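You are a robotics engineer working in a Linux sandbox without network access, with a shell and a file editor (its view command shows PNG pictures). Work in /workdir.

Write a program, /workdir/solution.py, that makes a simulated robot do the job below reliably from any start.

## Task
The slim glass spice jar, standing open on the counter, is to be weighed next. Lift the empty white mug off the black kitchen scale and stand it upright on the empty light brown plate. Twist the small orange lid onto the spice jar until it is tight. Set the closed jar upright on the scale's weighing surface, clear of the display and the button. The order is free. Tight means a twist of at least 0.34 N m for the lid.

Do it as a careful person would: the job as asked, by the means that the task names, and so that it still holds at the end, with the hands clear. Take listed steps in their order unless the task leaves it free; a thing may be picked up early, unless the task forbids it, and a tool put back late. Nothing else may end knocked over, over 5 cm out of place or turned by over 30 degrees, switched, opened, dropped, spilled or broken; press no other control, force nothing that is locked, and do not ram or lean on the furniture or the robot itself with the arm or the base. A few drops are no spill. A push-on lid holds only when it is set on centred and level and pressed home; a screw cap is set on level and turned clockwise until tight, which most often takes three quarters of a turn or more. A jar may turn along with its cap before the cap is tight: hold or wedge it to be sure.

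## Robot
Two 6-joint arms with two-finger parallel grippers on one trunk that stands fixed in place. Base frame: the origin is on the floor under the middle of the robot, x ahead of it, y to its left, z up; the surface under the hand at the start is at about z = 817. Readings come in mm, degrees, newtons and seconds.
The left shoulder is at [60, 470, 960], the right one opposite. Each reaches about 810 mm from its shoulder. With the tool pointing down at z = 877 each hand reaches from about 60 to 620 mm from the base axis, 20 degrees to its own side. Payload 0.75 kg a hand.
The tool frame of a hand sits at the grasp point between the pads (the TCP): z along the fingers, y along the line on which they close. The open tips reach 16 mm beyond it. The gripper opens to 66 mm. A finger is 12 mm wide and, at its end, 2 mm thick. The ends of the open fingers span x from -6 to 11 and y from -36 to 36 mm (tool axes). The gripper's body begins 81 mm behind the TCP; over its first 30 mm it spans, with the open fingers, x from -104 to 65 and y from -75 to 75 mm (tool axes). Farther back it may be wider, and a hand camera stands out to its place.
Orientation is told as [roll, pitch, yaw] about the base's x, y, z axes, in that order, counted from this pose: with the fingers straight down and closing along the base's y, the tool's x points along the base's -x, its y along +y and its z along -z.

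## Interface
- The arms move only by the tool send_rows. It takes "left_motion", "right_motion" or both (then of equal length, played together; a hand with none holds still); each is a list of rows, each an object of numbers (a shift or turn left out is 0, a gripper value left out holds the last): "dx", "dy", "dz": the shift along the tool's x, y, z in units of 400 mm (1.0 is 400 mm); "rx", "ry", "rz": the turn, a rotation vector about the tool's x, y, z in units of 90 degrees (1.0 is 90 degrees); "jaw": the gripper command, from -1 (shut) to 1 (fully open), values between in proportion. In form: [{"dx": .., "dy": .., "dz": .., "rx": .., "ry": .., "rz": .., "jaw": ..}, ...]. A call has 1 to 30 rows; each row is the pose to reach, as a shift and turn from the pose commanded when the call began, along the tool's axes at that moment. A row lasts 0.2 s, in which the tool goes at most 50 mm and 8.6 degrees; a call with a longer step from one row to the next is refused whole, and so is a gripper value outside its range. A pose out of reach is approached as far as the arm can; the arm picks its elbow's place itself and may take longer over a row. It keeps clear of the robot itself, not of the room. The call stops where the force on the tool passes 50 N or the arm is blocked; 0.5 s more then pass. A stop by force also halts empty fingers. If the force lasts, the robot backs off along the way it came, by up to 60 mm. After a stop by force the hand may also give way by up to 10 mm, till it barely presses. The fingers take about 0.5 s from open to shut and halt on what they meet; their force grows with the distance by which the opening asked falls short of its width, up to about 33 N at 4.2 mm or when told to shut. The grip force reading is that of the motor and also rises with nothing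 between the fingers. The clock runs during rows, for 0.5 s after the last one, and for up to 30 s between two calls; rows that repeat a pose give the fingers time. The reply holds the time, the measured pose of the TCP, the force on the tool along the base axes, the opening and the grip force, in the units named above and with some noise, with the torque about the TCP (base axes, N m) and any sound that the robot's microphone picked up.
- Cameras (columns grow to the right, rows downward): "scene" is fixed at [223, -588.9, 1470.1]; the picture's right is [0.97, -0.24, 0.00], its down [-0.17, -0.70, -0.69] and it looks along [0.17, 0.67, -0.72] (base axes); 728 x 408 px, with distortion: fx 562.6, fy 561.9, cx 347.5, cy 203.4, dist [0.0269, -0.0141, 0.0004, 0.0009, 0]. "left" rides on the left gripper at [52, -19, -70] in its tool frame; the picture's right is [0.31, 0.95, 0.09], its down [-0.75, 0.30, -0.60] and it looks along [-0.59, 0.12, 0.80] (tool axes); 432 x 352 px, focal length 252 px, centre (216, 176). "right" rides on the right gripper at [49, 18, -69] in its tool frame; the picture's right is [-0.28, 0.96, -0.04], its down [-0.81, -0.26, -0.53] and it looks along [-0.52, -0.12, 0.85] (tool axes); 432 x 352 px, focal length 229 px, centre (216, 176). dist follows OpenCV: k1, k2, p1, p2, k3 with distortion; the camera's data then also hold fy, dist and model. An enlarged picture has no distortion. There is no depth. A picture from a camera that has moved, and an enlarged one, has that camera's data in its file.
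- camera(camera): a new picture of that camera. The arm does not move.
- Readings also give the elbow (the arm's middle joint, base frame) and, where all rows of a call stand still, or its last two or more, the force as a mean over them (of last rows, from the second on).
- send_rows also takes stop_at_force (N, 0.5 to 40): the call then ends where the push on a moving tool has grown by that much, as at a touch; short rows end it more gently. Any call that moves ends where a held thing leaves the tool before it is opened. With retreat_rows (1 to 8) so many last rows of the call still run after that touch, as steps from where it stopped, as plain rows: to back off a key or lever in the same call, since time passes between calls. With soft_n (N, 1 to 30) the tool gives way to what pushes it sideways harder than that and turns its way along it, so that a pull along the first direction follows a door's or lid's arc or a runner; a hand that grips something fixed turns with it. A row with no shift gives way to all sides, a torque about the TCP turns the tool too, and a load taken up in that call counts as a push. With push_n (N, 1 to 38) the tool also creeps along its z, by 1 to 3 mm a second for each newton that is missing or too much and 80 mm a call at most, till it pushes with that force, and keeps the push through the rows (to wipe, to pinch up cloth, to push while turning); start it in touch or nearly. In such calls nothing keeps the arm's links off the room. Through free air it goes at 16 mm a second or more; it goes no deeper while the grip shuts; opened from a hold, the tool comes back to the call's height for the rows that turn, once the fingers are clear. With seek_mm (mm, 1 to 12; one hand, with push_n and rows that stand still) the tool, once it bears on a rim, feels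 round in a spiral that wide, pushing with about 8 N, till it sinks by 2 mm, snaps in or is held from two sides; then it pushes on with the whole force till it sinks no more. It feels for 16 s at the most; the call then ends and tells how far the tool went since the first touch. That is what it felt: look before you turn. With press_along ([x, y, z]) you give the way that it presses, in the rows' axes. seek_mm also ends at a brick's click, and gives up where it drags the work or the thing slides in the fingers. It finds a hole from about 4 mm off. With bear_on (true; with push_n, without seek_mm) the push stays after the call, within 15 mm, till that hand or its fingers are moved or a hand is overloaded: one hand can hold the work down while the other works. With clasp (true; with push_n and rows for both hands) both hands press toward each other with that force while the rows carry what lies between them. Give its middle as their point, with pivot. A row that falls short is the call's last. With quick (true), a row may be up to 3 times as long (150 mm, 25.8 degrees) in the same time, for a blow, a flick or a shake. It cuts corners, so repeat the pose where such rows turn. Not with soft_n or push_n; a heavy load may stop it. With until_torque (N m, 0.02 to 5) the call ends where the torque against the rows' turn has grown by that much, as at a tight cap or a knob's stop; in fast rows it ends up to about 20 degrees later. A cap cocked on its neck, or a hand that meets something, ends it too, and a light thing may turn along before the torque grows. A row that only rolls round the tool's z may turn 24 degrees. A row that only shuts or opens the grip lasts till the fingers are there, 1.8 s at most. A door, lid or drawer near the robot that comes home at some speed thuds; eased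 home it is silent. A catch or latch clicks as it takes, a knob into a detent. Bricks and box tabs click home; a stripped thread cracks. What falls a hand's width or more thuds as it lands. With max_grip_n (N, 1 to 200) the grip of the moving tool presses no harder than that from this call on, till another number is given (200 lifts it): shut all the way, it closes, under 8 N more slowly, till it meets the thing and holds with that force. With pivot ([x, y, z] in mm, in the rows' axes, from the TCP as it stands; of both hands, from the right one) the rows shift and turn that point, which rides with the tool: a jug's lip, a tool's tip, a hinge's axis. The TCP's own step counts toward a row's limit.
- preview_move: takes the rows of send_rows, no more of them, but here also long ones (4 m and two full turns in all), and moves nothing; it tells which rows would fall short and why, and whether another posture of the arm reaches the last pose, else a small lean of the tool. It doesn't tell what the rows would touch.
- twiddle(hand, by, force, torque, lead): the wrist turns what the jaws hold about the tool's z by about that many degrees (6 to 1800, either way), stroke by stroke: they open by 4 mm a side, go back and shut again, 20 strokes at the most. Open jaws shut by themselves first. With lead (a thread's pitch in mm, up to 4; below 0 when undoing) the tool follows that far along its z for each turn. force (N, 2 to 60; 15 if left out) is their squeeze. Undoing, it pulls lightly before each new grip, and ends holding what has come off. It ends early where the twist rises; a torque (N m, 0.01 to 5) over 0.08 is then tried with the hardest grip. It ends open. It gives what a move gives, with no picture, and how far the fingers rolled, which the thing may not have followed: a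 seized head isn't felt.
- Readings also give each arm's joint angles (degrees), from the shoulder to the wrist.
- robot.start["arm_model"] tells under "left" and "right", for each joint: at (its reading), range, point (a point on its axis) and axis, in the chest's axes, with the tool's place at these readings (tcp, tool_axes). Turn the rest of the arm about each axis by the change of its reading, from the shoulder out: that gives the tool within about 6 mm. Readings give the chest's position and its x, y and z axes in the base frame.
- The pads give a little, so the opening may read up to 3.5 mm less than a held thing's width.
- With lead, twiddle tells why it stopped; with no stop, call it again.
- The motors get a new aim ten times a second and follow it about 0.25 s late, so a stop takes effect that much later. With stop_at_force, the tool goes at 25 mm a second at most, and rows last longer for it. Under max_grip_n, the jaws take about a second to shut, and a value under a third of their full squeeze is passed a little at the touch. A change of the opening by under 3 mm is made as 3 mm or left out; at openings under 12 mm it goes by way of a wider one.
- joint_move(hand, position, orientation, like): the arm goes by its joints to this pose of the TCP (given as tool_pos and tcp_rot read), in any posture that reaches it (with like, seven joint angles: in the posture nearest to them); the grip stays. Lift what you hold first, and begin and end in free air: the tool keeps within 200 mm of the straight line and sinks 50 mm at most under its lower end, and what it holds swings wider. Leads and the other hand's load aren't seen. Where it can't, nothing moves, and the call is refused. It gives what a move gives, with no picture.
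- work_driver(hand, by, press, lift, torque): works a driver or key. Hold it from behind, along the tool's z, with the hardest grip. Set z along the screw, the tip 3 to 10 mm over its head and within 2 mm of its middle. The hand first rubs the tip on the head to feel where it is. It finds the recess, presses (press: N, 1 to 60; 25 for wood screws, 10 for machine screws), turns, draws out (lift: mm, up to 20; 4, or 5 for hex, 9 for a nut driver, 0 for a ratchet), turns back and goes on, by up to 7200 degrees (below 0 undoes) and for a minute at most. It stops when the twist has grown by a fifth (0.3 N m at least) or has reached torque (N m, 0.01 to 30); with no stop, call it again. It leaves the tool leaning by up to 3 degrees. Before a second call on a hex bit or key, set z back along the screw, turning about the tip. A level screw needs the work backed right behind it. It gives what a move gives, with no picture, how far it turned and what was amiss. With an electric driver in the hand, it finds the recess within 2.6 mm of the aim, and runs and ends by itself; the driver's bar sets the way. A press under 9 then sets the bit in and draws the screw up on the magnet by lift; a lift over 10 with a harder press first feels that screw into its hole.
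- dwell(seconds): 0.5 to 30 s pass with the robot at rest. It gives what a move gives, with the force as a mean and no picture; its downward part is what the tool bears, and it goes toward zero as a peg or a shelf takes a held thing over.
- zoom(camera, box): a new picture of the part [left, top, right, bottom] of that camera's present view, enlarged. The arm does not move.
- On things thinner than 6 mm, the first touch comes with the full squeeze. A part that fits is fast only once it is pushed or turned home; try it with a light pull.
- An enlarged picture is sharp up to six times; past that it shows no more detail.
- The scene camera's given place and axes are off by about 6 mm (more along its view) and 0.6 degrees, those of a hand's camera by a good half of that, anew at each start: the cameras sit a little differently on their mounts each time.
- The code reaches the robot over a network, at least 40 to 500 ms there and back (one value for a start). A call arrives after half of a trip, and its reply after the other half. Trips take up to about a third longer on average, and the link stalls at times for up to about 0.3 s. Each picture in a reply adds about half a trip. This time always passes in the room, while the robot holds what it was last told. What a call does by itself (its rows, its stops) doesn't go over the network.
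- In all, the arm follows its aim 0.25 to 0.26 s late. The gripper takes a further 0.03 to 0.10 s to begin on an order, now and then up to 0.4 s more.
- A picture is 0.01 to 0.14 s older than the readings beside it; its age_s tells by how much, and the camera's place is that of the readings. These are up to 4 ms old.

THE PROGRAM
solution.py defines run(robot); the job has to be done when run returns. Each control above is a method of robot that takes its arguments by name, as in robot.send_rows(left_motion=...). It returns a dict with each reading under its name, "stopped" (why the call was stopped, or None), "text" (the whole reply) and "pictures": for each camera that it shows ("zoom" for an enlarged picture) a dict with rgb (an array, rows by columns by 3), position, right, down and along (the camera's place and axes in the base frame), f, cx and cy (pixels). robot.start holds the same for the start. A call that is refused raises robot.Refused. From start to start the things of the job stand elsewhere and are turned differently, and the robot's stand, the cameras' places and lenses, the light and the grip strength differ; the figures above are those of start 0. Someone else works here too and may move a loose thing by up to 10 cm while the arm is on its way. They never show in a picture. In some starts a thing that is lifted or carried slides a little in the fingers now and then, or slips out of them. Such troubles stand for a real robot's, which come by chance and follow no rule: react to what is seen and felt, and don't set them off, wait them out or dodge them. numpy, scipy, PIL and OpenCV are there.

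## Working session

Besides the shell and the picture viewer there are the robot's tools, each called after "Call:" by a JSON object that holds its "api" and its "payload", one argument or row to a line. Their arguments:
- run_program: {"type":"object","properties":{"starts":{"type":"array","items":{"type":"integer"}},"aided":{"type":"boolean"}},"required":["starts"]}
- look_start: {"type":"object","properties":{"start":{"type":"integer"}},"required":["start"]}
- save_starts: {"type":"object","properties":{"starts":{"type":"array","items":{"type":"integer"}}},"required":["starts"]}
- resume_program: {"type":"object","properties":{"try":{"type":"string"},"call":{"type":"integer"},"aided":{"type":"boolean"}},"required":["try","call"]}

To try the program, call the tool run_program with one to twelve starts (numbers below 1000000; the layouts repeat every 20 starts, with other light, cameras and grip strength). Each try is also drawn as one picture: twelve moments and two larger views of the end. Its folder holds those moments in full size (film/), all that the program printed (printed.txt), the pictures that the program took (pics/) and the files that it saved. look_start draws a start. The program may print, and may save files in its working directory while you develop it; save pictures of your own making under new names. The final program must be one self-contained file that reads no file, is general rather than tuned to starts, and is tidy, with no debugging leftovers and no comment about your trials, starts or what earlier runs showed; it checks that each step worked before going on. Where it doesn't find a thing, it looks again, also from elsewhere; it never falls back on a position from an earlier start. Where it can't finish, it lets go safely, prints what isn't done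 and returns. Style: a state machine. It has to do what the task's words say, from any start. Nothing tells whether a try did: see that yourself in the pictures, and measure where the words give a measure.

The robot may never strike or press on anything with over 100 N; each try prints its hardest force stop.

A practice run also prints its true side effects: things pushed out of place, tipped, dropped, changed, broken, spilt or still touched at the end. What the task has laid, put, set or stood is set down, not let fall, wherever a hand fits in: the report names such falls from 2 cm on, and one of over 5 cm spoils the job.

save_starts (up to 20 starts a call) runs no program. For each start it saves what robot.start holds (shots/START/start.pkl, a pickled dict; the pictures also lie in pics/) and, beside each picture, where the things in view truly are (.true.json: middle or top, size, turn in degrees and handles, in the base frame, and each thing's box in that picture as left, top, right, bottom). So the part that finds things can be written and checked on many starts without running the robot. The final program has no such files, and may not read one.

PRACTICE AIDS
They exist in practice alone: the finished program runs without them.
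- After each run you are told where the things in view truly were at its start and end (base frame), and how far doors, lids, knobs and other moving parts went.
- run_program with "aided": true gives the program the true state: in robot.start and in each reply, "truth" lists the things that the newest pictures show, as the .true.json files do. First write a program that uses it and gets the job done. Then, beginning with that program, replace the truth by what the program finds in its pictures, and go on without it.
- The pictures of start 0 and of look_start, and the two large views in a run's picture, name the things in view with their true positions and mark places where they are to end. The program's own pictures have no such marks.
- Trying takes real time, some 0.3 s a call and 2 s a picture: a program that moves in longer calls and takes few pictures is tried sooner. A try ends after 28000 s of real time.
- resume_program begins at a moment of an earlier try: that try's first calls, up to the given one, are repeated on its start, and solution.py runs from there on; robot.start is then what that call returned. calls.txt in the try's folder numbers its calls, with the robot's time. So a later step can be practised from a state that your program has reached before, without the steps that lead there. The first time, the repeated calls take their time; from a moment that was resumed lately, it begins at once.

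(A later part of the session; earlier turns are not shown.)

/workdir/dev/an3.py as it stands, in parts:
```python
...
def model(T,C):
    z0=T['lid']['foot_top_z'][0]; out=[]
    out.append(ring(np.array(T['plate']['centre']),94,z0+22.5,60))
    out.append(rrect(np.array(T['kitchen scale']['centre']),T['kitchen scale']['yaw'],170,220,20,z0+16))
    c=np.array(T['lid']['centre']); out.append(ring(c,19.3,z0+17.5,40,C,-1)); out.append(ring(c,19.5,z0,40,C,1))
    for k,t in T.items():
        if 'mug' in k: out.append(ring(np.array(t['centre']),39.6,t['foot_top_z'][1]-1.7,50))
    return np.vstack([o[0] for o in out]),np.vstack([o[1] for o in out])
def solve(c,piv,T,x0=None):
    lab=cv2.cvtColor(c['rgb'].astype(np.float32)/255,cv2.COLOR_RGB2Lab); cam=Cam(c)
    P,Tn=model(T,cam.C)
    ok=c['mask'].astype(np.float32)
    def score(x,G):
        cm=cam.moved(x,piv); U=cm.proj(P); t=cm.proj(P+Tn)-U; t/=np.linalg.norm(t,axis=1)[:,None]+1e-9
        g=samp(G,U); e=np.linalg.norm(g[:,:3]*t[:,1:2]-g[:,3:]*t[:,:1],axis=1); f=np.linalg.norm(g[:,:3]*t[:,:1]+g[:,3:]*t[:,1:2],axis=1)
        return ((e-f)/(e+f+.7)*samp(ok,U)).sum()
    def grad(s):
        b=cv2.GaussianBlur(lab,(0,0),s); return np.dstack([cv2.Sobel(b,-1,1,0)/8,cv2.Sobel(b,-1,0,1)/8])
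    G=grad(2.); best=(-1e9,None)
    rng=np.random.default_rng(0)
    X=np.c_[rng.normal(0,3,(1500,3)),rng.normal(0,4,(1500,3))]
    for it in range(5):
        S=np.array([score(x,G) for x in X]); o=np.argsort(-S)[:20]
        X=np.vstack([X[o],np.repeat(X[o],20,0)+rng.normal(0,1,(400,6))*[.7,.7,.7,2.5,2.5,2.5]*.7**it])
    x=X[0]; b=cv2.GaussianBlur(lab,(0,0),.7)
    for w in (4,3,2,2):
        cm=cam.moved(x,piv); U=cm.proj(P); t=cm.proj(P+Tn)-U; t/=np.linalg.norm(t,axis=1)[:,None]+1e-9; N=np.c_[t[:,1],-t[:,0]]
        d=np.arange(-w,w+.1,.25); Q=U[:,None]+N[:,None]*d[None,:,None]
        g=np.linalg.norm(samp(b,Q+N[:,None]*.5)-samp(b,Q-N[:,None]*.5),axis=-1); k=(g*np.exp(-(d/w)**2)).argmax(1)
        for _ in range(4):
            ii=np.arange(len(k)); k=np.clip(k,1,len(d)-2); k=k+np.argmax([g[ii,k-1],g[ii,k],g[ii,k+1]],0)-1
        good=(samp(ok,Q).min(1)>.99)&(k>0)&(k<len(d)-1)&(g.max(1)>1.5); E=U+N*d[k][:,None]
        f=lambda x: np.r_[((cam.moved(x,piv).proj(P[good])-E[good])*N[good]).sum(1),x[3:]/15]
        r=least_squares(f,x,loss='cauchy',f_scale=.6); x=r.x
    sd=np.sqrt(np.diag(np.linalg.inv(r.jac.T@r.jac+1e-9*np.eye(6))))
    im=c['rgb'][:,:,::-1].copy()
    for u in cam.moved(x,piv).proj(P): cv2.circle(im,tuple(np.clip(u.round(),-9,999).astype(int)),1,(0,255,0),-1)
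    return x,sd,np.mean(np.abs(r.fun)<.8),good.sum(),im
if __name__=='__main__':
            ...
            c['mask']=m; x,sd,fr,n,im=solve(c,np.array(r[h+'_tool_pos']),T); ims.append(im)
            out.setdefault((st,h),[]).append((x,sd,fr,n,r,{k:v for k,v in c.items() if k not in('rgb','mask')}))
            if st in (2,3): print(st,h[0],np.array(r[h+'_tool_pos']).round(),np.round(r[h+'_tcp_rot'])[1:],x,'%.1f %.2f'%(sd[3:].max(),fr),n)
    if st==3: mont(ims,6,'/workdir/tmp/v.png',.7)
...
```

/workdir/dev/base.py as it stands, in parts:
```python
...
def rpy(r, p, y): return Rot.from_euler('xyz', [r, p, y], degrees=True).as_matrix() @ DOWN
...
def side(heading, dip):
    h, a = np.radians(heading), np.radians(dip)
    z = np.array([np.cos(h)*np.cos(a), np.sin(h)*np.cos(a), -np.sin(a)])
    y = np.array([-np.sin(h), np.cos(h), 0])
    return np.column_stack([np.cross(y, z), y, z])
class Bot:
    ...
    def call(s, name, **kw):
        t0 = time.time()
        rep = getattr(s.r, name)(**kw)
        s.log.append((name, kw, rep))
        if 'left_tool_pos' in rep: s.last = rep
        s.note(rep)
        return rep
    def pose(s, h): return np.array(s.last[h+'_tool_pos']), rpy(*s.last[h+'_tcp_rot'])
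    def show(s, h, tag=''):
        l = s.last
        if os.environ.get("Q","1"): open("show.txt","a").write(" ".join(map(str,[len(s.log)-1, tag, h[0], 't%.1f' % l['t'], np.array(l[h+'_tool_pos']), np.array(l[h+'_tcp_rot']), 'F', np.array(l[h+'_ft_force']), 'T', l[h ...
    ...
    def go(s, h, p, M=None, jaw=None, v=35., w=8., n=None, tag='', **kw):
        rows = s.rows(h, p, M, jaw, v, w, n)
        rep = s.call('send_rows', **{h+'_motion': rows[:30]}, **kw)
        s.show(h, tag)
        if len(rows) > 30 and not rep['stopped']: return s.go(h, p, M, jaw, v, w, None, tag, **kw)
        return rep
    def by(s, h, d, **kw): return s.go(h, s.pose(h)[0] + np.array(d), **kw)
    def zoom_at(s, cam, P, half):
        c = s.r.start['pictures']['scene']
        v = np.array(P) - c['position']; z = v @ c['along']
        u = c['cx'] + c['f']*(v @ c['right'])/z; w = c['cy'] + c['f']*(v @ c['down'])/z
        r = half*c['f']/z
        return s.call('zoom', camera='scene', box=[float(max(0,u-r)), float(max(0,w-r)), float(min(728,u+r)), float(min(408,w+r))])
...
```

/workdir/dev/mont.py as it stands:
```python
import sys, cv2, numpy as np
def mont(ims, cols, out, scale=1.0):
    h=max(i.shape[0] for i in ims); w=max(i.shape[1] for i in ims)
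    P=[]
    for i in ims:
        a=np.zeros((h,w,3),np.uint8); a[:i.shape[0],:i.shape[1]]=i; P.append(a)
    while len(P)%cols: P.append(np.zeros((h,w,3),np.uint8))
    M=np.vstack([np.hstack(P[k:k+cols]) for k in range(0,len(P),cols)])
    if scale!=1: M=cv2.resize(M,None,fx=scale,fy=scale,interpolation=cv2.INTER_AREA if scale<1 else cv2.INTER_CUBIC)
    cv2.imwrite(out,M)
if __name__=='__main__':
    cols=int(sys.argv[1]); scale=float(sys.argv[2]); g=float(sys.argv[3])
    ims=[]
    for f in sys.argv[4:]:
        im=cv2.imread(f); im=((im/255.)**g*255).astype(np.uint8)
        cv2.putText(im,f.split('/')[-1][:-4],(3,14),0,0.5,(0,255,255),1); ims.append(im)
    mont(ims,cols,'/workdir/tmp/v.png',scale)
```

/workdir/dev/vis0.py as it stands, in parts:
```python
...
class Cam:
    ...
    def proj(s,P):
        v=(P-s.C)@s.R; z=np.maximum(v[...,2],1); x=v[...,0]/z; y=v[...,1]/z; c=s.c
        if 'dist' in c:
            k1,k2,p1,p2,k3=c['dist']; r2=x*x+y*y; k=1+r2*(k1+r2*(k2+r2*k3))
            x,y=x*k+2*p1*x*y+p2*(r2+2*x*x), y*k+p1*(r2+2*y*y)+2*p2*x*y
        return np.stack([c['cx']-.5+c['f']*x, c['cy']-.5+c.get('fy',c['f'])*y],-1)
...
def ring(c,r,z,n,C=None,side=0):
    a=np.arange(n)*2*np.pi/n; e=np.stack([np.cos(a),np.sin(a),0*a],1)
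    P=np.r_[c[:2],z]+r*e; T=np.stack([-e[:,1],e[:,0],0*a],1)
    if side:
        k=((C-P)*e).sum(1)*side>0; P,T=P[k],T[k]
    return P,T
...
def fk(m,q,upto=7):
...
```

View /workdir/tmp/v.png

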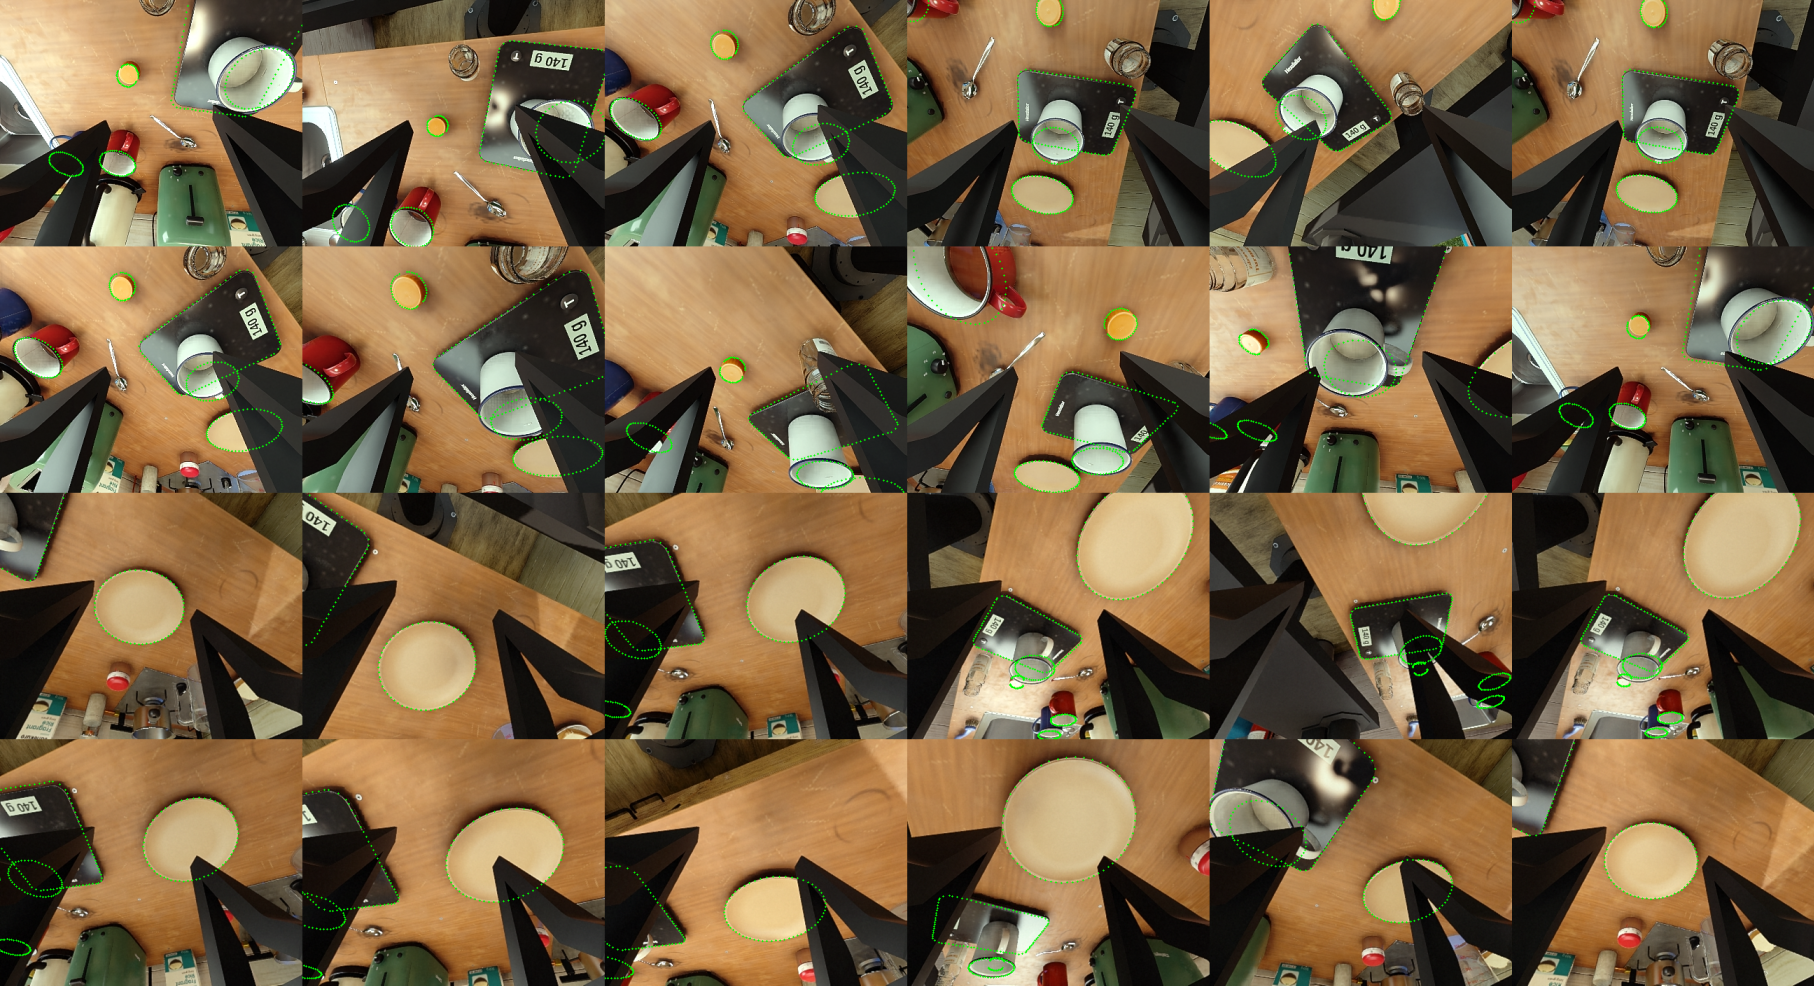

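```bash
cd /workdir/dev && python3 - <<'EOF'
s=open('an3.py').read()
s=s.replace("ring(np.array(t['centre']),39.6","ring(np.array(t['centre'])-16*np.array([np.cos(np.radians(t['yaw'])),np.sin(np.radians(t['yaw'])),0]),39.6")
s=s.replace("if st in (2,3): print","if st in (3,8) and h=='right': print")
s=s.replace("    return x,sd,","    solve.obs=(P[good],E[good],N[good])\n    return x,sd,").replace("if k not in('rgb','mask')}))","if k not in('rgb','mask')},solve.obs))")
open('an3.py','w').write(s)
EOF
python3 an3.py
cat > an4.py <<'EOF'
from vis0 import *
D=pickle.load(open('/workdir/tmp/poses.pkl','rb'))
for (st,h),V in D.items():
    S=pickle.load(open(f'/workdir/shots/{st}/start.pkl','rb')); m=S['arm_model'][h]
    e=[fk(m,v[4][h+'_joint angles'])[0]-v[4][h+'_tool_pos'] for v in V]
    mounts=[(rpy(*v[4][h+'_tcp_rot']).T@(v[5]['position']-v[4][h+'_tool_pos'])) for v in V]
    def cam(x,v):
        r,c=v[4],v[5]; q=np.array(r[h+'_joint angles']); p0,M0=fk(m,q); p1,M1=fk(m,q+np.insert(x[:6],2,0)); cm=Cam(c)
        return Cam(c,p1+M1@(M0.T@(cm.C-p0)+x[6:9])+x[12:15], M1@Rot.from_rotvec(np.radians(x[9:12])).as_matrix()@M0.T@cm.R),p1+x[12:15]-p0,np.degrees(Rot.from_matrix(M1@M0.T).as_rotvec())
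    def f(x,parts=False):
        o=[((cam(x,v)[0].proj(v[6][0])-v[6][1])*v[6][2]).sum(1) for v in V]
        return o if parts else np.concatenate(o+[x/np.r_[[3]*6,[3]*3,[.4]*3,[3]*3]*.5])
    r=least_squares(f,np.zeros(15),loss='soft_l1'); r=least_squares(f,r.x,loss='cauchy',f_scale=.7)
    print(st,h,'fk',np.abs(e).max().round(1),'mount sd',np.std(mounts,0),'q',r.x[:6],'cam',r.x[6:12],'base',r.x[12:],'\n    med',np.array([np.median(np.abs(o)) for o in f(r.x,1)]),'tcp err',cam(r.x,V[7])[1:])
EOF
python3 an4.py
```

```text
3 r [ 399. -173. 1059.] [-0. -0.] [ -5.1  -1.2   1.6   8.    8.6 -10.4] 0.9 0.78 148
3 r [ 400. -168. 1057.] [26.  0.] [-2.4 -1.2  1.9  1.3  3.1 -7.6] 1.0 0.75 143
3 r [ 402. -169. 1043.] [ 2. 44.] [-2.4 -1.9  3.   3.7  1.  -9.1] 0.8 0.67 200
3 r [ 401. -169. 1056.] [ 0. 90.] [-2.5 -1.3  2.8  5.2  2.3 -8.2] 0.9 0.81 193
3 r [ 399. -170. 1058.] [ -0. 135.] [-2.9 -2.4  2.5 -1.9  3.3 -7.9] 1.0 0.73 147
3 r [ 399. -172. 1059.] [ 0. 90.] [-3.1 -2.1  2.7  1.3  4.1 -5.7] 0.9 0.75 192
3 r [ 399. -171. 1060.] [-0. 45.] [-2.5 -1.9  2.9  4.3  1.8 -8.7] 0.9 0.71 199
3 r [ 401. -169.  985.] [-1. 45.] [-2.8 -2.5  3.6  2.2  1.2 -7.8] 0.4 0.79 170
3 r [ 330. -249.  970.] [ 1. 45.] [-5.3 -1.3  2.1  2.   8.8 -2. ] 0.9 0.82 137
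3 r [ 498. -251.  986.] [ -1. 100.] [-3.  -1.3  3.1 -0.1  1.8 -8.6] 0.7 0.65 197
3 r [403. -32. 994.] [0. 0.] [-1.4 -2.1  1.5  3.1 -3.5 -8.2] 0.6 0.76 132
3 r [ 399. -166. 1046.] [ 1. -0.] [ -4.2  -1.5   1.9   6.8   4.7 -10. ] 0.9 0.81 137
8 r [ 399. -172. 1058.] [-0.  0.] [-2.8 -0.7 -1.4  7.3 -5.3 13.2] 1.6 0.87 124
8 r [ 399. -168. 1056.] [26.  0.] [-5.  -2.6 -2.1  0.5  0.7 -0.2] 4.5 0.81 92
8 r [ 403. -170. 1046.] [ 2. 44.] [-3.3 -4.1 -2.  -1.2 -1.   0.2] 0.8 0.86 171
8 r [ 400. -170. 1055.] [ 0. 90.] [-3.1 -3.1 -2.2  3.7  0.2  3.2] 1.0 0.81 186
8 r [ 399. -169. 1057.] [ -0. 135.] [-2.8 -3.2 -2.1  3.1  1.6  1.8] 1.6 0.88 104
8 r [ 399. -170. 1057.] [-0. 91.] [-3.1 -3.1 -2.3  3.5  0.5  3.4] 1.0 0.83 183
8 r [ 400. -171. 1057.] [ 0. 45.] [-3.2 -4.  -2.1 -0.8 -1.1  0.7] 0.8 0.85 193
8 r [ 401. -170.  987.] [-1. 44.] [-3.2 -4.  -1.2  0.1 -1.3 -0. ] 0.7 0.86 138
8 r [ 329. -247.  972.] [ 0. 45.] [-2.7 -2.9 -0.4  8.  -3.4 -1.7] 1.1 0.79 157
8 r [ 496. -255.  984.] [-1. 99.] [-3.6 -2.3 -1.2  4.  -1.5  3.5] 0.7 0.84 179
8 r [406. -34. 995.] [0. 2.] [-3.6 -2.8 -3.9  4.8 -1.7 -6.9] 0.6 0.82 99
8 r [ 400. -165. 1047.] [1. 0.] [-2.5 -0.8 -1.2  5.5 -5.9 14.2] 1.5 0.87 127
0 right fk 0.6 mount sd [0.6 0.5 0.5] q [ 0.5  0.3 -0.1 -0.8 -1.5  4.5] cam [-1.7  1.   0.7  0.4 -0.   0.2] base [-2.9 -1.7  1.2] 
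    med [0.7 0.3 0.6 0.7 0.3 0.6 0.5 0.5 0.5 0.6 0.7 0.6] tcp err (array([ 0.9,  3. , -0.1]), array([ 0.5, -1.5, -3.8]))
0 left fk 0.5 mount sd [0.2 0.5 0.3] q [-0.7 -0.3 -0.   2.3  0.2 -1.3] cam [ 0.2 -0.5 -1.4  0.  -0.3  0. ] base [ 0.2  3.5 -0.9] 
    med [0.3 0.5 0.4 0.4 0.3 0.4 0.4 0.3 0.5 0.5 1.2 0.3] tcp err (array([-1.6,  2.3,  1.7]), array([-1.8,  1.3, -0.3]))
2 right fk 0.4 mount sd [0.5 0.5 0.2] q [-1.2  0.   0.5  3.7  0.5 -3. ] cam [-6.2  3.9  2.7 -0.3  0.9 -0.2] base [ 4.1 -6.4  6.4] 
    med [0.7 0.8 0.5 0.5 0.4 0.5 0.6 0.5 0.4 0.4 0.6 0.8] tcp err (array([-1.1, -6. ,  3.7]), array([2.1, 3.1, 1.3]))
2 left fk 0.6 mount sd [0.5 0.5 0.4] q [ 0.4 -0.1  0.1 -1.8  1.3  0.7] cam [-4.3  3.5  5.1  0.2  0.5  0.1] base [ 3.8 -1.2 -0.5] 
    med [0.6 0.4 0.6 0.6 0.4 0.6 0.4 1.1 1.1 0.7 0.7 0.6] tcp err (array([ 1.8,  4.3, -0.1]), array([ 2.2, -0.2,  0.1]))
3 right fk 0.8 mount sd [0.3 0.4 0.5] q [ 0.7  0.5 -0.4 -3.1  0.1 -2.5] cam [-3.3 -1.6  3.9 -0.1  0.1  0.1] base [-2.8  2.1 -1.4] 
    med [0.7 0.8 0.5 0.4 0.6 0.5 0.5 0.7 0.7 0.6 0.8 0.8] tcp err (array([ 1.5, -0.5, -3.5]), array([-2.5, -1.8,  3.6]))
3 left fk 0.6 mount sd [0.4 0.5 0.2] q [ 0.2  0.3 -0.3  0.2 -0.9  3. ] cam [ 0.9 -1.3  0.5  0.1  0.3 -0.2] base [-2.7  2.3  0. ] 
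    med [0.2 0.2 0.2 0.4 0.3 0.3 0.2 0.4 0.5 0.7 0.6 0.2] tcp err (array([-0.8, -2.3, -0.9]), array([-0.8, -0.5,  2.9]))
8 right fk 0.5 mount sd [0.4 0.5 0.4] q [ 1.9  0.3  0.1 -4.1 -0.4  3.4] cam [ 0.4 -1.7 -5.3  0.3 -0.   0. ] base [ 1.  -2.5 -1.6] 
    med [0.7 0.7 0.5 0.4 0.3 0.4 0.5 0.4 0.7 0.4 1.6 0.6] tcp err (array([ 1.9, -0.9, -3.5]), array([-2.8, -2.9, -1. ]))
8 left fk 0.7 mount sd [0.4 0.5 0.4] q [ 0.3  0.3 -0.4  0.4 -0.  -4.7] cam [-1.2  2.2  2.5 -0.1 -0.5 -0.1] base [2.6 3.8 0.4] 
    med [0.5 0.3 0.4 0.4 0.6 0.4 0.4 0.4 0.6 0.4 0.9 0.4] tcp err (array([ 1.3, -0.2,  0.5]), array([-0.3,  0.1, -4.9]))
```

```bash
cd /workdir/dev && cat >> vis0.py <<'EOF'
JJ=[0,1,3,4,5,6]
def jac(m,q):
    p,M=fk(m,q); J=[]
    for j in JJ:
        qq=np.array(q,float); qq[j]+=.01; p1,M1=fk(m,qq)
        J.append(np.r_[(p1-p)/1000,Rot.from_matrix(M1@M.T).as_rotvec()]/np.radians(.01))
    return np.array(J).T
def ik(m,q,p,M):
    q=np.array(q,float)
    for _ in range(8):
        p0,M0=fk(m,q); q[JJ]+=np.degrees(np.linalg.solve(jac(m,q),np.r_[(p-p0)/1000,Rot.from_matrix(M@M0.T).as_rotvec()]))
    return q
EOF
cat > an5.py <<'EOF'
from vis0 import *
np.set_printoptions(precision=2)
L=pickle.load(open(sys.argv[1]+'/log.pkl','rb')); h=sys.argv[2]; m=L[0][2]['arm_model'][h]
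p,M=fk(m,m['at'])
for i,(n,kw,r) in enumerate(L):
    if n=='send_rows' and h+'_motion' in kw:
        w=kw[h+'_motion'][-1]; p=p+M@np.array([w.get(k,0) for k in('dx','dy','dz')])*400; M=M@Rot.from_rotvec(np.array([w.get(k,0) for k in('rx','ry','rz')])*np.pi/2).as_matrix()
        q=r[h+'_joint angles']; pm=np.array(r[h+'_tool_pos']); qm=ik(m,q,pm,rpy(*r[h+'_tcp_rot']))
        tau=-jac(m,q).T@np.r_[r[h+'_ft_force'],r[h+'_torque']]
        print(i,(pm-p).round(1),'dq',(ik(m,q,p,M)-qm)[JJ],'tau',tau)
EOF
python3 an5.py ../runs/003_start2 right; python3 an5.py ../runs/004_start3 right
```

```text
1 [ 3.9  3.5 -3.3] dq [-0.03 -1.24  0.71 -0.2   0.08  0.22] tau [ 0.15 -0.15  4.29  0.18  3.39  0.  ]
16 [ 2.5  1.6 -3.5] dq [ 0.15 -0.88  0.28 -0.25  0.06  0.3 ] tau [-0.03 -0.86  2.49  0.07  2.61 -0.04]
17 [ 0.7  1.2 -3.5] dq [ 0.04 -0.55 -0.08 -0.25  0.09  0.19] tau [-0.54 -0.73  0.63 -0.22  1.31 -0.04]
18 [-0.7  0.3 -3.3] dq [ 0.04 -0.24 -0.38 -0.25  0.08  0.19] tau [ 0.   -1.97 -2.69  0.09 -0.18 -0.05]
19 [ 1.3  0.2 -3.3] dq [ 0.24 -0.55 -0.04 -0.25  0.05  0.39] tau [ 0.09 -0.26  2.27  0.15  1.77 -0.03]
20 [ 2.9  0.3 -3.7] dq [ 0.36 -0.9   0.27 -0.21 -0.04  0.51] tau [0.39 0.11 4.69 0.35 3.12 0.05]
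21 [ 4.   0.3 -3.6] dq [ 0.47 -1.08  0.47 -0.21 -0.07  0.62] tau [ 0.58 -0.    4.26  0.47  3.02  0.03]
22 [ 3.3 -0.7 -3.6] dq [ 0.55 -0.86  0.24 -0.22 -0.06  0.71] tau [ 0.12 -0.17  3.69  0.21  2.85  0.03]
23 [ 2.1 -0.6 -3.4] dq [ 0.43 -0.68  0.08 -0.22 -0.08  0.58] tau [ 0.45 -0.87  1.58  0.38  1.85  0.01]
24 [ 2.1  1.4 -3.4] dq [ 0.13 -0.89  0.3  -0.22 -0.1   0.28] tau [-0.04 -0.51  2.88  0.07  2.47 -0.02]
25 [ 1.9  0.9 -4.3] dq [ 0.21 -0.85  0.09 -0.27 -0.    0.36] tau [-0.52  0.33  4.55 -0.29  2.73 -0.06]
26 [ 1.6  0.5 -6.3] dq [ 0.23 -0.84 -0.3  -0.24  0.24  0.38] tau [-0.24 -1.5   0.88 -0.11  1.95 -0.05]
27 [ 0.9 -0.2 -7.9] dq [ 0.31 -0.85 -0.61 -0.31  0.24  0.46] tau [-0.05 -2.08 -1.19  0.03  0.93 -0.01]
28 [ 1.3  0.  -7. ] dq [ 0.25 -0.81 -0.47 -0.21  0.24  0.4 ] tau [ 0.05 -2.36 -1.76  0.16  0.77  0.02]
29 [ 1.  -0.2 -4.9] dq [ 0.29 -0.83 -0.05 -0.26 -0.25  0.44] tau [-0.27 -1.1   0.79 -0.08  0.93 -0.04]
30 [ 1.8  0.5 -3.1] dq [ 0.25 -0.9   0.37 -0.24 -0.37  0.4 ] tau [-0.11 -0.04  3.85 -0.    2.18 -0.03]
31 [ 1.7 -0.  -3.6] dq [ 0.34 -0.88  0.26 -0.29 -0.36  0.49] tau [-0.04  0.08  4.56  0.01  2.6  -0.03]
2 [-0.8 -2.9  1.5] dq [ 0.16  0.66 -0.72  0.1   0.21 -0.03] tau [ 0.5  -1.66 -4.95  0.3  -3.13  0.04]
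4 [-1.3 -0.9  1.6] dq [-0.83  5.29 -7.93  4.3   6.13  2.83] tau [-1.47 -1.68 -4.59  0.18 -3.94 -0.05]
6 [  1.1   0.5 -12.3] dq [-1.01  1.27 -4.25  2.45  4.48 -1.08] tau [0.25 0.71 5.22 0.02 3.95 0.01]
8 [  1.3   1.4 -13.9] dq [-1.29  1.25 -4.54  2.93  4.8  -1.06] tau [ 0.29 -1.72  0.54  0.08  1.66 -0.03]
10 [ -0.1   1.6 -12.7] dq [-1.29  1.66 -4.93  2.61  5.08 -0.95] tau [ 0.12  0.09  2.76  0.11  2.29 -0.06]
12 [ -0.6   0.1 -11. ] dq [-1.21  2.01 -5.16  2.67  5.02 -0.4 ] tau [-0.19 -0.23  3.08 -0.12  2.58  0.03]
14 [-1.9 -0.6 -7.9] dq [-1.25  2.35 -5.07  2.66  4.7  -0.34] tau [-0.05 -0.48  0.39 -0.01  0.47 -0.01]
16 [ 3.6 -0.6 -0.4] dq [-0.82  1.61 -2.47  2.68  3.85 -0.97] tau [-0.13  1.56  2.66  0.06  1.08  0.03]
18 [  3.7   0.5 -11.9] dq [-1.06  0.23 -2.56  2.45  4.61 -1.82] tau [-0.4  -0.25  3.87 -0.13  2.52 -0.  ]
20 [ 1.7 -1.   6.8] dq [-0.4   2.88 -3.37  1.47  4.27 -0.61] tau [-0.19 -1.55 -5.15 -0.01 -3.42 -0.  ]
22 [ 4.5 -2.7 -1.9] dq [ -0.72  27.01 -54.31   4.5   29.31   2.7 ] tau [ 0.18 -0.01 -0.77  0.02 -1.42  0.03]
24 [ -0.1   1.5 -11.7] dq [-1.44  1.24 -4.09  3.01  4.28 -1.14] tau [ 0.28  0.73  5.32  0.17  3.99 -0.05]
26 [ -1.    2.6 -10.1] dq [-1.54  2.29 -4.27  1.61  5.19 -1.35] tau [ 0.07 -0.06  3.63  0.07  2.78 -0.05]
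52 [ -6.5   0.5 -12.9] dq [ 0.09  4.57 -5.76 -0.41  5.47 -0.29] tau [-0.1   0.02  2.84 -0.14  1.81 -0.03]
```

```bash
cd /workdir && cat > dev/cal_dev.py <<'EOF'
def fk(m,q):
    R=np.eye(3); t=np.zeros(3)
    for j in range(7):
        a=np.array(m['axis'][j]); 
        if not a.any(): continue
        D=Rot.from_rotvec(a/np.linalg.norm(a)*np.radians(q[j]-m['at'][j])).as_matrix(); p=np.array(m['point'][j])
        t=t+R@(p-D@p); R=R@D
    U,_,V=np.linalg.svd(np.array(m['tool_axes']).T)
    return R@m['tcp']+t+[0,0,960], R@U@V
CAL={'right':([0.7,0.5,0,-0.4,-3.1,0.1,-2.5],[-2.8,2.1,-1.4]),'left':([0.2,0.3,0,-0.3,0.2,-0.9,3.],[-2.7,2.3,0.])}
def truepose(s,h):
    m=s.r.start['arm_model'][h] if 'arm_model' in s.r.start else pickle.load(open('/workdir/shots/3/start.pkl','rb'))['arm_model'][h]
    q=np.array(s.last[h+'_joint angles']); p0,M0=fk(m,q); p1,M1=fk(m,q+CAL[h][0])
    return np.array(s.last[h+'_tool_pos'])+p1-p0+CAL[h][1], M1@M0.T@rpy(*s.last[h+'_tcp_rot'])
Bot.pose=truepose
def fine(s,h,p,M,n=4,tol=.8,**kw):
    for i in range(n):
        s.go(h,p,M,**kw)
        if np.linalg.norm(s.pose(h)[0]-p)<tol: break
    open('show.txt','a').write('   err %s\n'%(s.pose(h)[0]-p))
Bot.fine=fine
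EOF
cat > dev/e3.py <<'EOF'
def main(b):
    T = b.truth
    z0 = T['lid']['foot_top_z'][0]
    lid = np.r_[T['lid']['centre'][:2], z0]; jar = np.r_[T['spice jar']['centre'][:2], z0]
    up = np.array([0,0,1.])
    b.go('left', [300, 100, 1080], side(-45, 30))
    M = rpy(0,0,10)
    b.fine('right', lid+130*up, M, 1)
    b.fine('right', lid+45*up, M, 3)
    b.call('camera', camera='right')
    b.fine('right', lid+20*up, M, 3, v=10)
    b.call('camera', camera='right'); b.zoom_at('scene', lid+20*up, 50)
    b.go('right', None, jaw=-1, max_grip_n=25)
    b.call('camera', camera='right'); b.zoom_at('scene', lid+20*up, 50)
    b.go('right', lid+60*up, M)
    b.call('camera', camera='right'); b.zoom_at('scene', lid+60*up, 50)
    S = side(-40, 17); g = jar+60*up-5*S[:,2]; back = np.r_[S[:2,2],0]
    b.fine('left', g-60*back+100*up, S, 1)
    b.fine('left', g-60*back+10*up, S, 3)
    b.call('camera', camera='left')
    b.fine('left', g, S, 3, v=10)
    b.call('camera', camera='left'); b.zoom_at('scene', jar+70*up, 120)
    b.go('left', None, jaw=-1, max_grip_n=40)
    b.call('camera', camera='left'); b.zoom_at('scene', jar+70*up, 120)
    print(b.truth['spice jar'], b.truth['lid'], b.pose('right')[0])
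    b.go('right', lid+140*up, M)
    b.fine('right', jar+140*up-35*M[:,0], M, 2)
    b.call('camera', camera='right'); b.call('camera', camera='left')
    b.fine('right', jar+126*up, M, 3)
    b.call('camera', camera='right'); b.call('camera', camera='left'); b.zoom_at('scene', jar+120*up, 150)
    print(b.truth['spice jar'], b.truth['lid'], b.pose('right')[0])
EOF
cat dev/base.py dev/cal_dev.py dev/e3.py > solution.py
```

```text
(no output)
```

Call:
{"api": "run_program", "payload": {
  "starts": [3],
  "aided": true
}}

```text
start 3: the program ran to its end; ended at 32 s after 41 calls; force stops 0; side effects: spice jar is still touched; spice jar/cap is still touched; picture: runs/005_start3/film.png
truly, at the start (base frame, mm): enamel mug middle [442.0, -50.0, 885.0], turned 75.0 degrees; plate top [533.0, 205.0, 836.0], turned -117.0 degrees; spice jar middle [330.0, -174.0, 877.0], turned -164.0 degrees; lid middle [433.0, -245.0, 836.0], turned 125.0 degrees; kitchen scale middle [421.0, -60.0, 836.0], turned -105.0 degrees; kitchen scale tare button middle [323.0, -91.0, 846.0], slid to -0.0 (shut 0.0, open 2.0); enamel mug middle [601.0, -295.0, 867.0], turned 146.0 degrees; plate middle [533.0, 205.0, 839.0], turned -117.0 degrees; enamel mug middle [597.0, -420.0, 867.0], turned -144.0 degrees; teaspoon middle [587.0, -174.0, 834.0], turned 45.0 degrees; toaster browning dial middle [696.0, -172.0, 865.0], turned to 100.0 degrees (shut 0.0, open 250.0); dish brush middle [306.0, -671.0, 847.0], turned 75.0 degrees; toaster cancel button middle [704.0, -112.0, 865.0], slid to -0.0 (shut 0.0, open 2.0); kettle switch middle [794.0, -292.0, 865.0], turned to 0.0 degrees (shut 0.0, open 14.0)
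truly, at the end (base frame, mm): enamel mug middle [442.0, -50.0, 885.0], turned 75.0 degrees; plate top [533.0, 205.0, 836.0], turned -117.0 degrees; spice jar middle [331.0, -174.0, 877.0], turned -164.0 degrees; lid middle [331.0, -174.0, 945.0], turned 116.0 degrees; kitchen scale tare button middle [323.0, -91.0, 846.0], slid to -0.0 (shut 0.0, open 2.0); kitchen scale middle [421.0, -60.0, 836.0], turned -105.0 degrees; teaspoon middle [587.0, -174.0, 834.0], turned 45.0 degrees; utensil drawer middle [510.0, -220.0, 643.0], slid to 0.0 (shut 0.0, open 380.0); enamel mug middle [601.0, -295.0, 867.0], turned 146.0 degrees; toaster browning dial middle [696.0, -172.0, 865.0], turned to 100.0 degrees (shut 0.0, open 250.0); enamel mug middle [597.0, -420.0, 867.0], turned -144.0 degrees; toaster cancel button middle [704.0, -112.0, 865.0], slid to -0.0 (shut 0.0, open 2.0); plate middle [533.0, 205.0, 839.0], turned -117.0 degrees
truly, parts that move: kitchen scale tare button slides from 0 (shut) to 2 (open) mm: -0 at the start, -0 to -0 on the way, -0 at the end; toaster browning dial turns from 0 (shut) to 250 (open) degrees: 100 at the start, 100 to 100 on the way, 100 at the end; toaster cancel button slides from 0 (shut) to 2 (open) mm: -0 at the start, -0 to -0 on the way, -0 at the end; kettle switch turns from 0 (shut) to 14 (open) degrees: 0 at the start, 0 to 0 on the way, 0 at the end; toaster lever slides from 0 (shut) to 76 (open) mm: -0 at the start, -0 to -0 on the way, -0 at the end; utensil drawer slides from 0 (shut) to 380 (open) mm: 0 at the start, 0 to 0 on the way, 0 at the end
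{'name': 'spice jar', 'centre': [331.0, -174.0, 877.0], 'size': [43.0, 43.0, 100.0], 'yaw': -164.0, 'tilt': 0, 'foot_top_z': [827.0, 927.0]} {'name': 'lid', 'centre': [431.0, -248.0, 864.0], 'size': [39.0, 39.0, 18.0], 'yaw': 124.0, 'tilt': 1, 'foot_top_z': [855.0, 874.0]} [ 429.8 -248.9  872.3]
{'name': 'spice jar', 'centre': [331.0, -174.0, 877.0], 'size': [43.0, 43.0, 100.0], 'yaw': -164.0, 'tilt': 0, 'foot_top_z': [827.0, 927.0]} {'name': 'lid', 'centre': [331.0, -174.0, 945.0], 'size': [39.0, 39.0, 18.0], 'yaw': 116.0, 'tilt': 1, 'foot_top_z': [936.0, 954.0]} [ 329.5 -174.2  954.2]
```

```bash
cd /workdir && cat runs/005_start3/show.txt | cut -c1-125 | tr -s ' ' && cd runs/005_start3/pics && python3 /workdir/dev/mont.py 5 0.85 0.8 $(ls *_right.png | tail -n +2) $(ls *_left.png | tail -n +3) && cp /workdir/tmp/v.png /workdir/tmp/v2.png &&  python3 /workdir/dev/mont.py 2 0.9 0.7 $(ls *_zoom.png | sed -n '2p;3p;5p;6p')
```

```text
1 l t2.7 [ 304.4 102.9 1077.9] [ 0.9 -58.5 -48.1] F [ 5.7 -11.4 2.7] T [0.35, 0.15, 0.31] w 65.9 0.1 
2 r t3.9 [ 428.7 -245.2 964.2] [2.6 1.1 6.4] F [-11.4 -6.9 -1.6] T [-0.22, 0.22, 0.01] w 65.9 0.1 
 err [-3.2 -1.9 3.8]
3 r t5.1 [ 435. -235.9 878.9] [3.3 0.3 6.2] F [3. 0.1 5.2] T [-0.18, 0.2, 0.04] w 65.9 0.0 
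4 r t6.0 [ 431.2 -240.9 872.3] [2.9 1.1 5.9] F [2.4 1.2 4.9] T [0.03, 0.11, -0.02] w 65.9 0.0 
5 r t6.8 [ 432.5 -244.8 871.5] [2.5 1.1 5.2] F [6.6 3.8 1. ] T [0.16, -0.12, 0.01] w 65.9 0.1 
 err [-0.3 -0.8 -4.1]
7 r t8.2 [ 433.5 -244.6 856.1] [2.6 0.7 5. ] F [1.7 1.9 5.2] T [-0.16, 0.29, 0.0] w 65.9 0.0 
8 r t9.0 [ 432.9 -244.5 848.8] [2.5 1.1 5.3] F [-1.9 -2.5 4. ] T [0.0, -0.06, -0.06] w 65.9 0.0 
9 r t9.8 [ 432.9 -244.7 848.5] [2.2 1. 5.3] F [-1.2 -1.3 2. ] T [0.16, -0.13, -0.03] w 65.9 0.0 
 err [-0.1 -0.4 -2.1]
12 r t11.9 [ 431.6 -244.7 847.6] [2.2 1.1 5.1] F [1. 1.1 2.8] T [-0.21, 0.13, 0.04] w 38.1 21.9 
15 r t13.3 [ 429.3 -247.5 875.5] [1.8 2.6 5.2] F [-0.1 0. -8.1] T [0.06, -0.3, 0.0] w 38.1 22.7 
18 l t15.8 [ 284. -124.8 986.1] [ 9.4 -73.2 -50.5] F [-1. 15.1 2.7] T [0.02, 0.23, -0.37] w 65.9 0.1 
 err [-5.1 7.9 -5. ]
19 l t17.0 [ 290.1 -131.3 900.4] [ 10.8 -73.2 -50.4] F [-3. 14.9 4.6] T [0.11, 0.32, -0.35] w 65.9 0.0 
20 l t18.0 [ 291.1 -133.8 902.1] [ 11.2 -73.3 -50.6] F [-1.1 13.6 5.6] T [0.1, 0.33, -0.33] w 65.9 0.0 
21 l t18.9 [ 291.5 -133.9 903.3] [ 12.2 -73.6 -51.6] F [0. 7.8 3.8] T [0.13, 0.29, -0.34] w 65.9 0.1 
 err [ 2.6 -0.6 1.4]
23 l t20.8 [ 330.9 -168.5 891.6] [ 11.2 -73.3 -50.5] F [-5.6 18.6 4.7] T [-0.08, -0.28, 0.34] w 65.9 0.0 
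24 l t21.6 [ 334. -170.2 890.7] [ 10.7 -73.2 -50.4] F [-6.7 18.1 5.1] T [-0.07, -0.19, 0.38] w 65.9 0.0 
25 l t22.5 [ 334.1 -170. 890.3] [ 12.2 -73. -51.9] F [-3.8 17.7 4.5] T [-0.02, -0.08, -0.02] w 65.9 0.0 
 err [ 0.9 -0.1 -1.3]
28 l t24.3 [ 334. -170.2 890.1] [ 12.4 -72.9 -52. ] F [-4.7 16.7 4.8] T [0.02, 0.19, -0.11] w 41.4 33.4 
31 r t25.9 [ 434.3 -247.5 970.3] [2.6 1.1 5.6] F [ 0.8 0.7 -7.1] T [0.13, -0.23, -0.01] w 38.1 22.3 
32 r t27.3 [ 371.5 -164.6 975.5] [2.2 0.3 6.2] F [-0.6 -1.1 -6.8] T [0.15, -0.01, 0.0] w 38.1 21.9 
33 r t28.1 [ 364.8 -163.8 972.8] [2.6 1.2 6.2] F [13.7 12.5 1.7] T [-0.18, 0.11, 0.03] w 37.7 20.8 
 err [2.3 3.5 2.4]
36 r t29.4 [ 326.9 -170.2 959.7] [2.7 1.4 6.1] F [11.5 11. 0.6] T [-0.2, 0.21, 0.06] w 37.7 20.7 
37 r t30.2 [ 326.4 -172.5 957.7] [2.8 1.9 6.1] F [ 8.9 10.7 0.9] T [-0.08, -0.1, 0.0] w 37.7 20.2 
38 r t31.1 [ 327.3 -173.7 957.3] [2.4 1.6 5.6] F [ 4.6 3. -2.4] T [0.22, -0.11, -0.02] w 37.7 20.5 
 err [-0.5 -0.2 1.2]
```

View /workdir/tmp/v2.png

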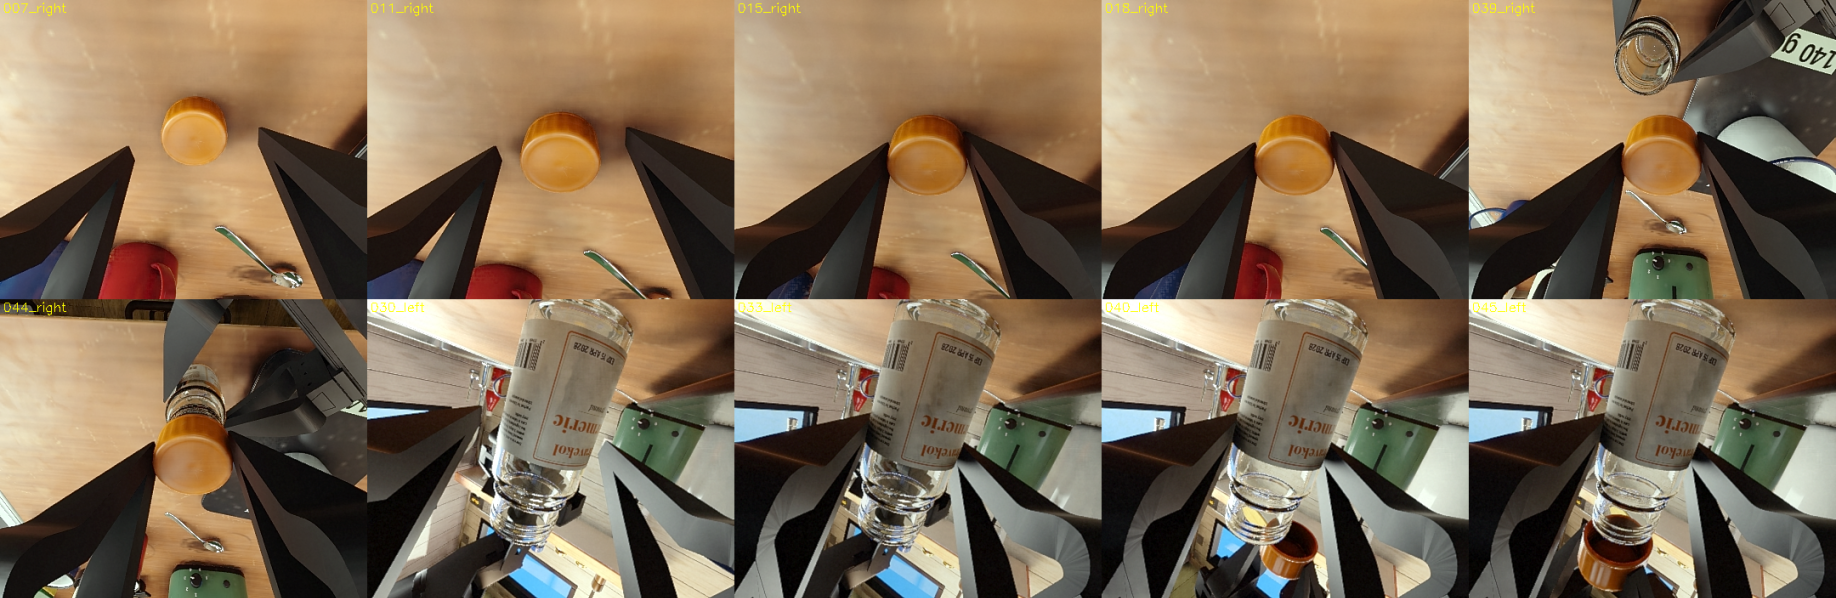

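View /workdir/tmp/v.png

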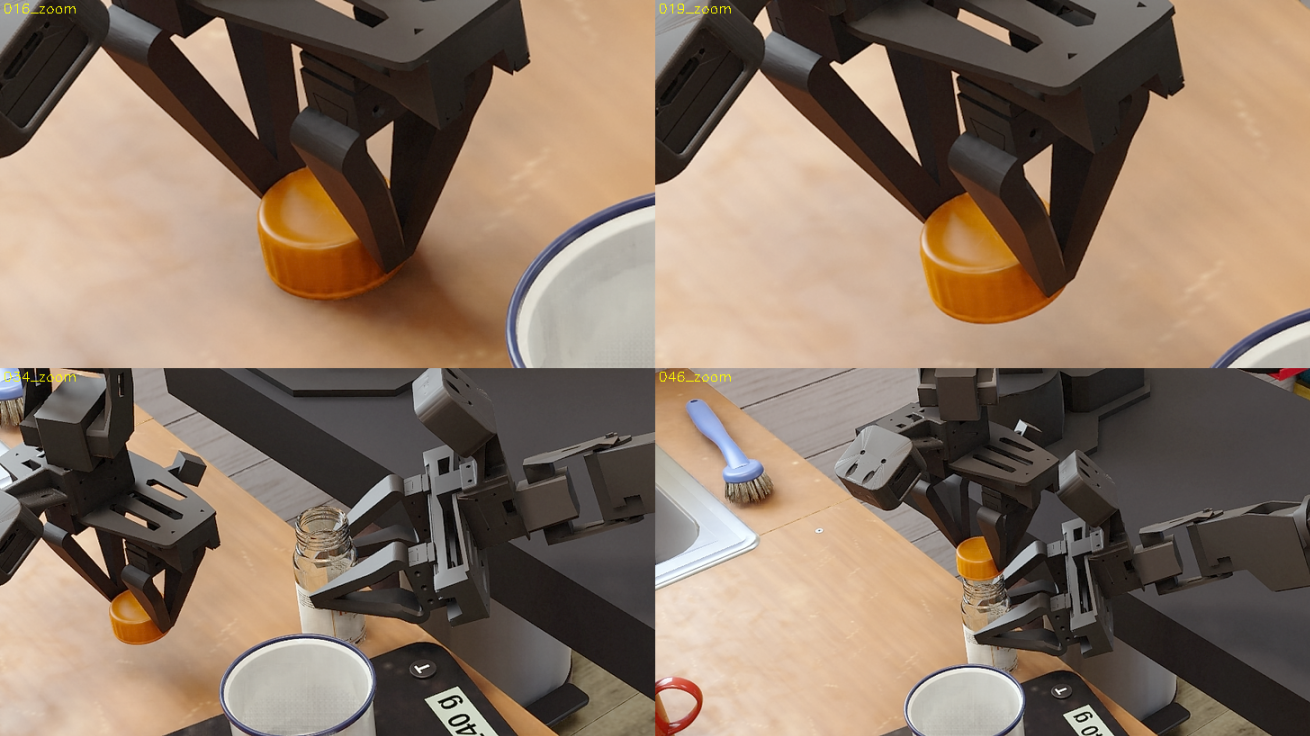

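```bash
cd /workdir && cat >> dev/cal_dev.py <<'EOF'
def tr(b, tag=''):
    b.call('camera', camera='left')
    open('show.txt','a').write('   '+tag+' '.join('%s %s y%s t%s z%s'%(n[:3], b.truth[n]['centre'], b.truth[n]['yaw'], b.truth[n]['tilt'], b.truth[n]['foot_top_z']) for n in ('spice jar','lid') if n in b.truth).replace('.0','')+'\n')
def extra(r):
    open('show.txt','a').write('   >> '+' | '.join(l for l in r['text'].split('\n') if not l.startswith(('left_','right_','chest','t:','right joints','left joints')))+'\n')
EOF
cat > dev/e4.py <<'EOF'
def main(b):
    b.call('camera', camera='scene')
    tr(b)
    r = b.by('right', [0,0,-25], n=8, stop_at_force=8); extra(r); tr(b)
    r = b.go('right', None, n=5, push_n=6); extra(r); tr(b)
    for k in range(7):
        r = b.call('twiddle', hand='right', by=90, force=25, torque=0.45, lead=3); b.show('right'); b.show('left'); extra(r); tr(b)
    print([t for t in b.log[-1][2]['truth'] if 'lid' in t['name'] or 'jar' in t['name']])
EOF
cat dev/base.py dev/cal_dev.py dev/e4.py > solution.py
```

```text
(no output)
```

Call:
{"api": "resume_program", "payload": {
  "try": "runs/005_start3",
  "call": 41,
  "aided": true
}}

```text
start 3: the program ran to its end; ended at 143 s after 20 calls; force stops 0; side effects: spice jar is still touched; spice jar/cap is still touched; picture: runs/006_start3/film.png
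truly, at the start (base frame, mm): enamel mug middle [442.0, -50.0, 885.0], turned 75.0 degrees; plate top [533.0, 205.0, 836.0], turned -117.0 degrees; spice jar middle [330.0, -174.0, 877.0], turned -164.0 degrees; lid middle [433.0, -245.0, 836.0], turned 125.0 degrees; kitchen scale middle [421.0, -60.0, 836.0], turned -105.0 degrees; kitchen scale tare button middle [323.0, -91.0, 846.0], slid to -0.0 (shut 0.0, open 2.0); enamel mug middle [601.0, -295.0, 867.0], turned 146.0 degrees; plate middle [533.0, 205.0, 839.0], turned -117.0 degrees; enamel mug middle [597.0, -420.0, 867.0], turned -144.0 degrees; teaspoon middle [587.0, -174.0, 834.0], turned 45.0 degrees; toaster browning dial middle [696.0, -172.0, 865.0], turned to 100.0 degrees (shut 0.0, open 250.0); dish brush middle [306.0, -671.0, 847.0], turned 75.0 degrees; toaster cancel button middle [704.0, -112.0, 865.0], slid to -0.0 (shut 0.0, open 2.0); kettle switch middle [794.0, -292.0, 865.0], turned to 0.0 degrees (shut 0.0, open 14.0)
truly, at the end (base frame, mm): enamel mug middle [442.0, -50.0, 885.0], turned 75.0 degrees; plate top [533.0, 205.0, 836.0], turned -117.0 degrees; spice jar middle [342.0, -158.0, 878.0], turned 163.0 degrees; lid middle [344.0, -157.0, 922.0], turned 178.0 degrees; kitchen scale tare button middle [323.0, -91.0, 846.0], slid to -0.0 (shut 0.0, open 2.0); kitchen scale middle [421.0, -60.0, 836.0], turned -105.0 degrees; teaspoon middle [587.0, -174.0, 834.0], turned 45.0 degrees; enamel mug middle [601.0, -295.0, 867.0], turned 146.0 degrees; toaster browning dial middle [696.0, -172.0, 865.0], turned to 100.0 degrees (shut 0.0, open 250.0); toaster cancel button middle [704.0, -112.0, 865.0], slid to -0.0 (shut 0.0, open 2.0); enamel mug middle [597.0, -420.0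, 867.0], turned -144.0 degrees; plate middle [533.0, 205.0, 839.0], turned -117.0 degrees
truly, parts that move: kitchen scale tare button slides from 0 (shut) to 2 (open) mm: -0 at the start, -0 to -0 on the way, -0 at the end; toaster browning dial turns from 0 (shut) to 250 (open) degrees: 100 at the start, 100 to 100 on the way, 100 at the end; toaster cancel button slides from 0 (shut) to 2 (open) mm: -0 at the start, -0 to -0 on the way, -0 at the end; kettle switch turns from 0 (shut) to 14 (open) degrees: 0 at the start, 0 to 0 on the way, 0 at the end; toaster lever slides from 0 (shut) to 76 (open) mm: -0 at the start, -0 to -0 on the way, -0 at the end
[{'name': 'spice jar', 'centre': [342.0, -158.0, 878.0], 'size': [43.0, 43.0, 100.0], 'yaw': 163.0, 'tilt': 3, 'foot_top_z': [826.0, 929.0]}, {'name': 'lid', 'centre': [344.0, -157.0, 922.0], 'size': [39.0, 39.0, 18.0], 'yaw': 178.0, 'tilt': 3, 'foot_top_z': [912.0, 932.0]}]
```

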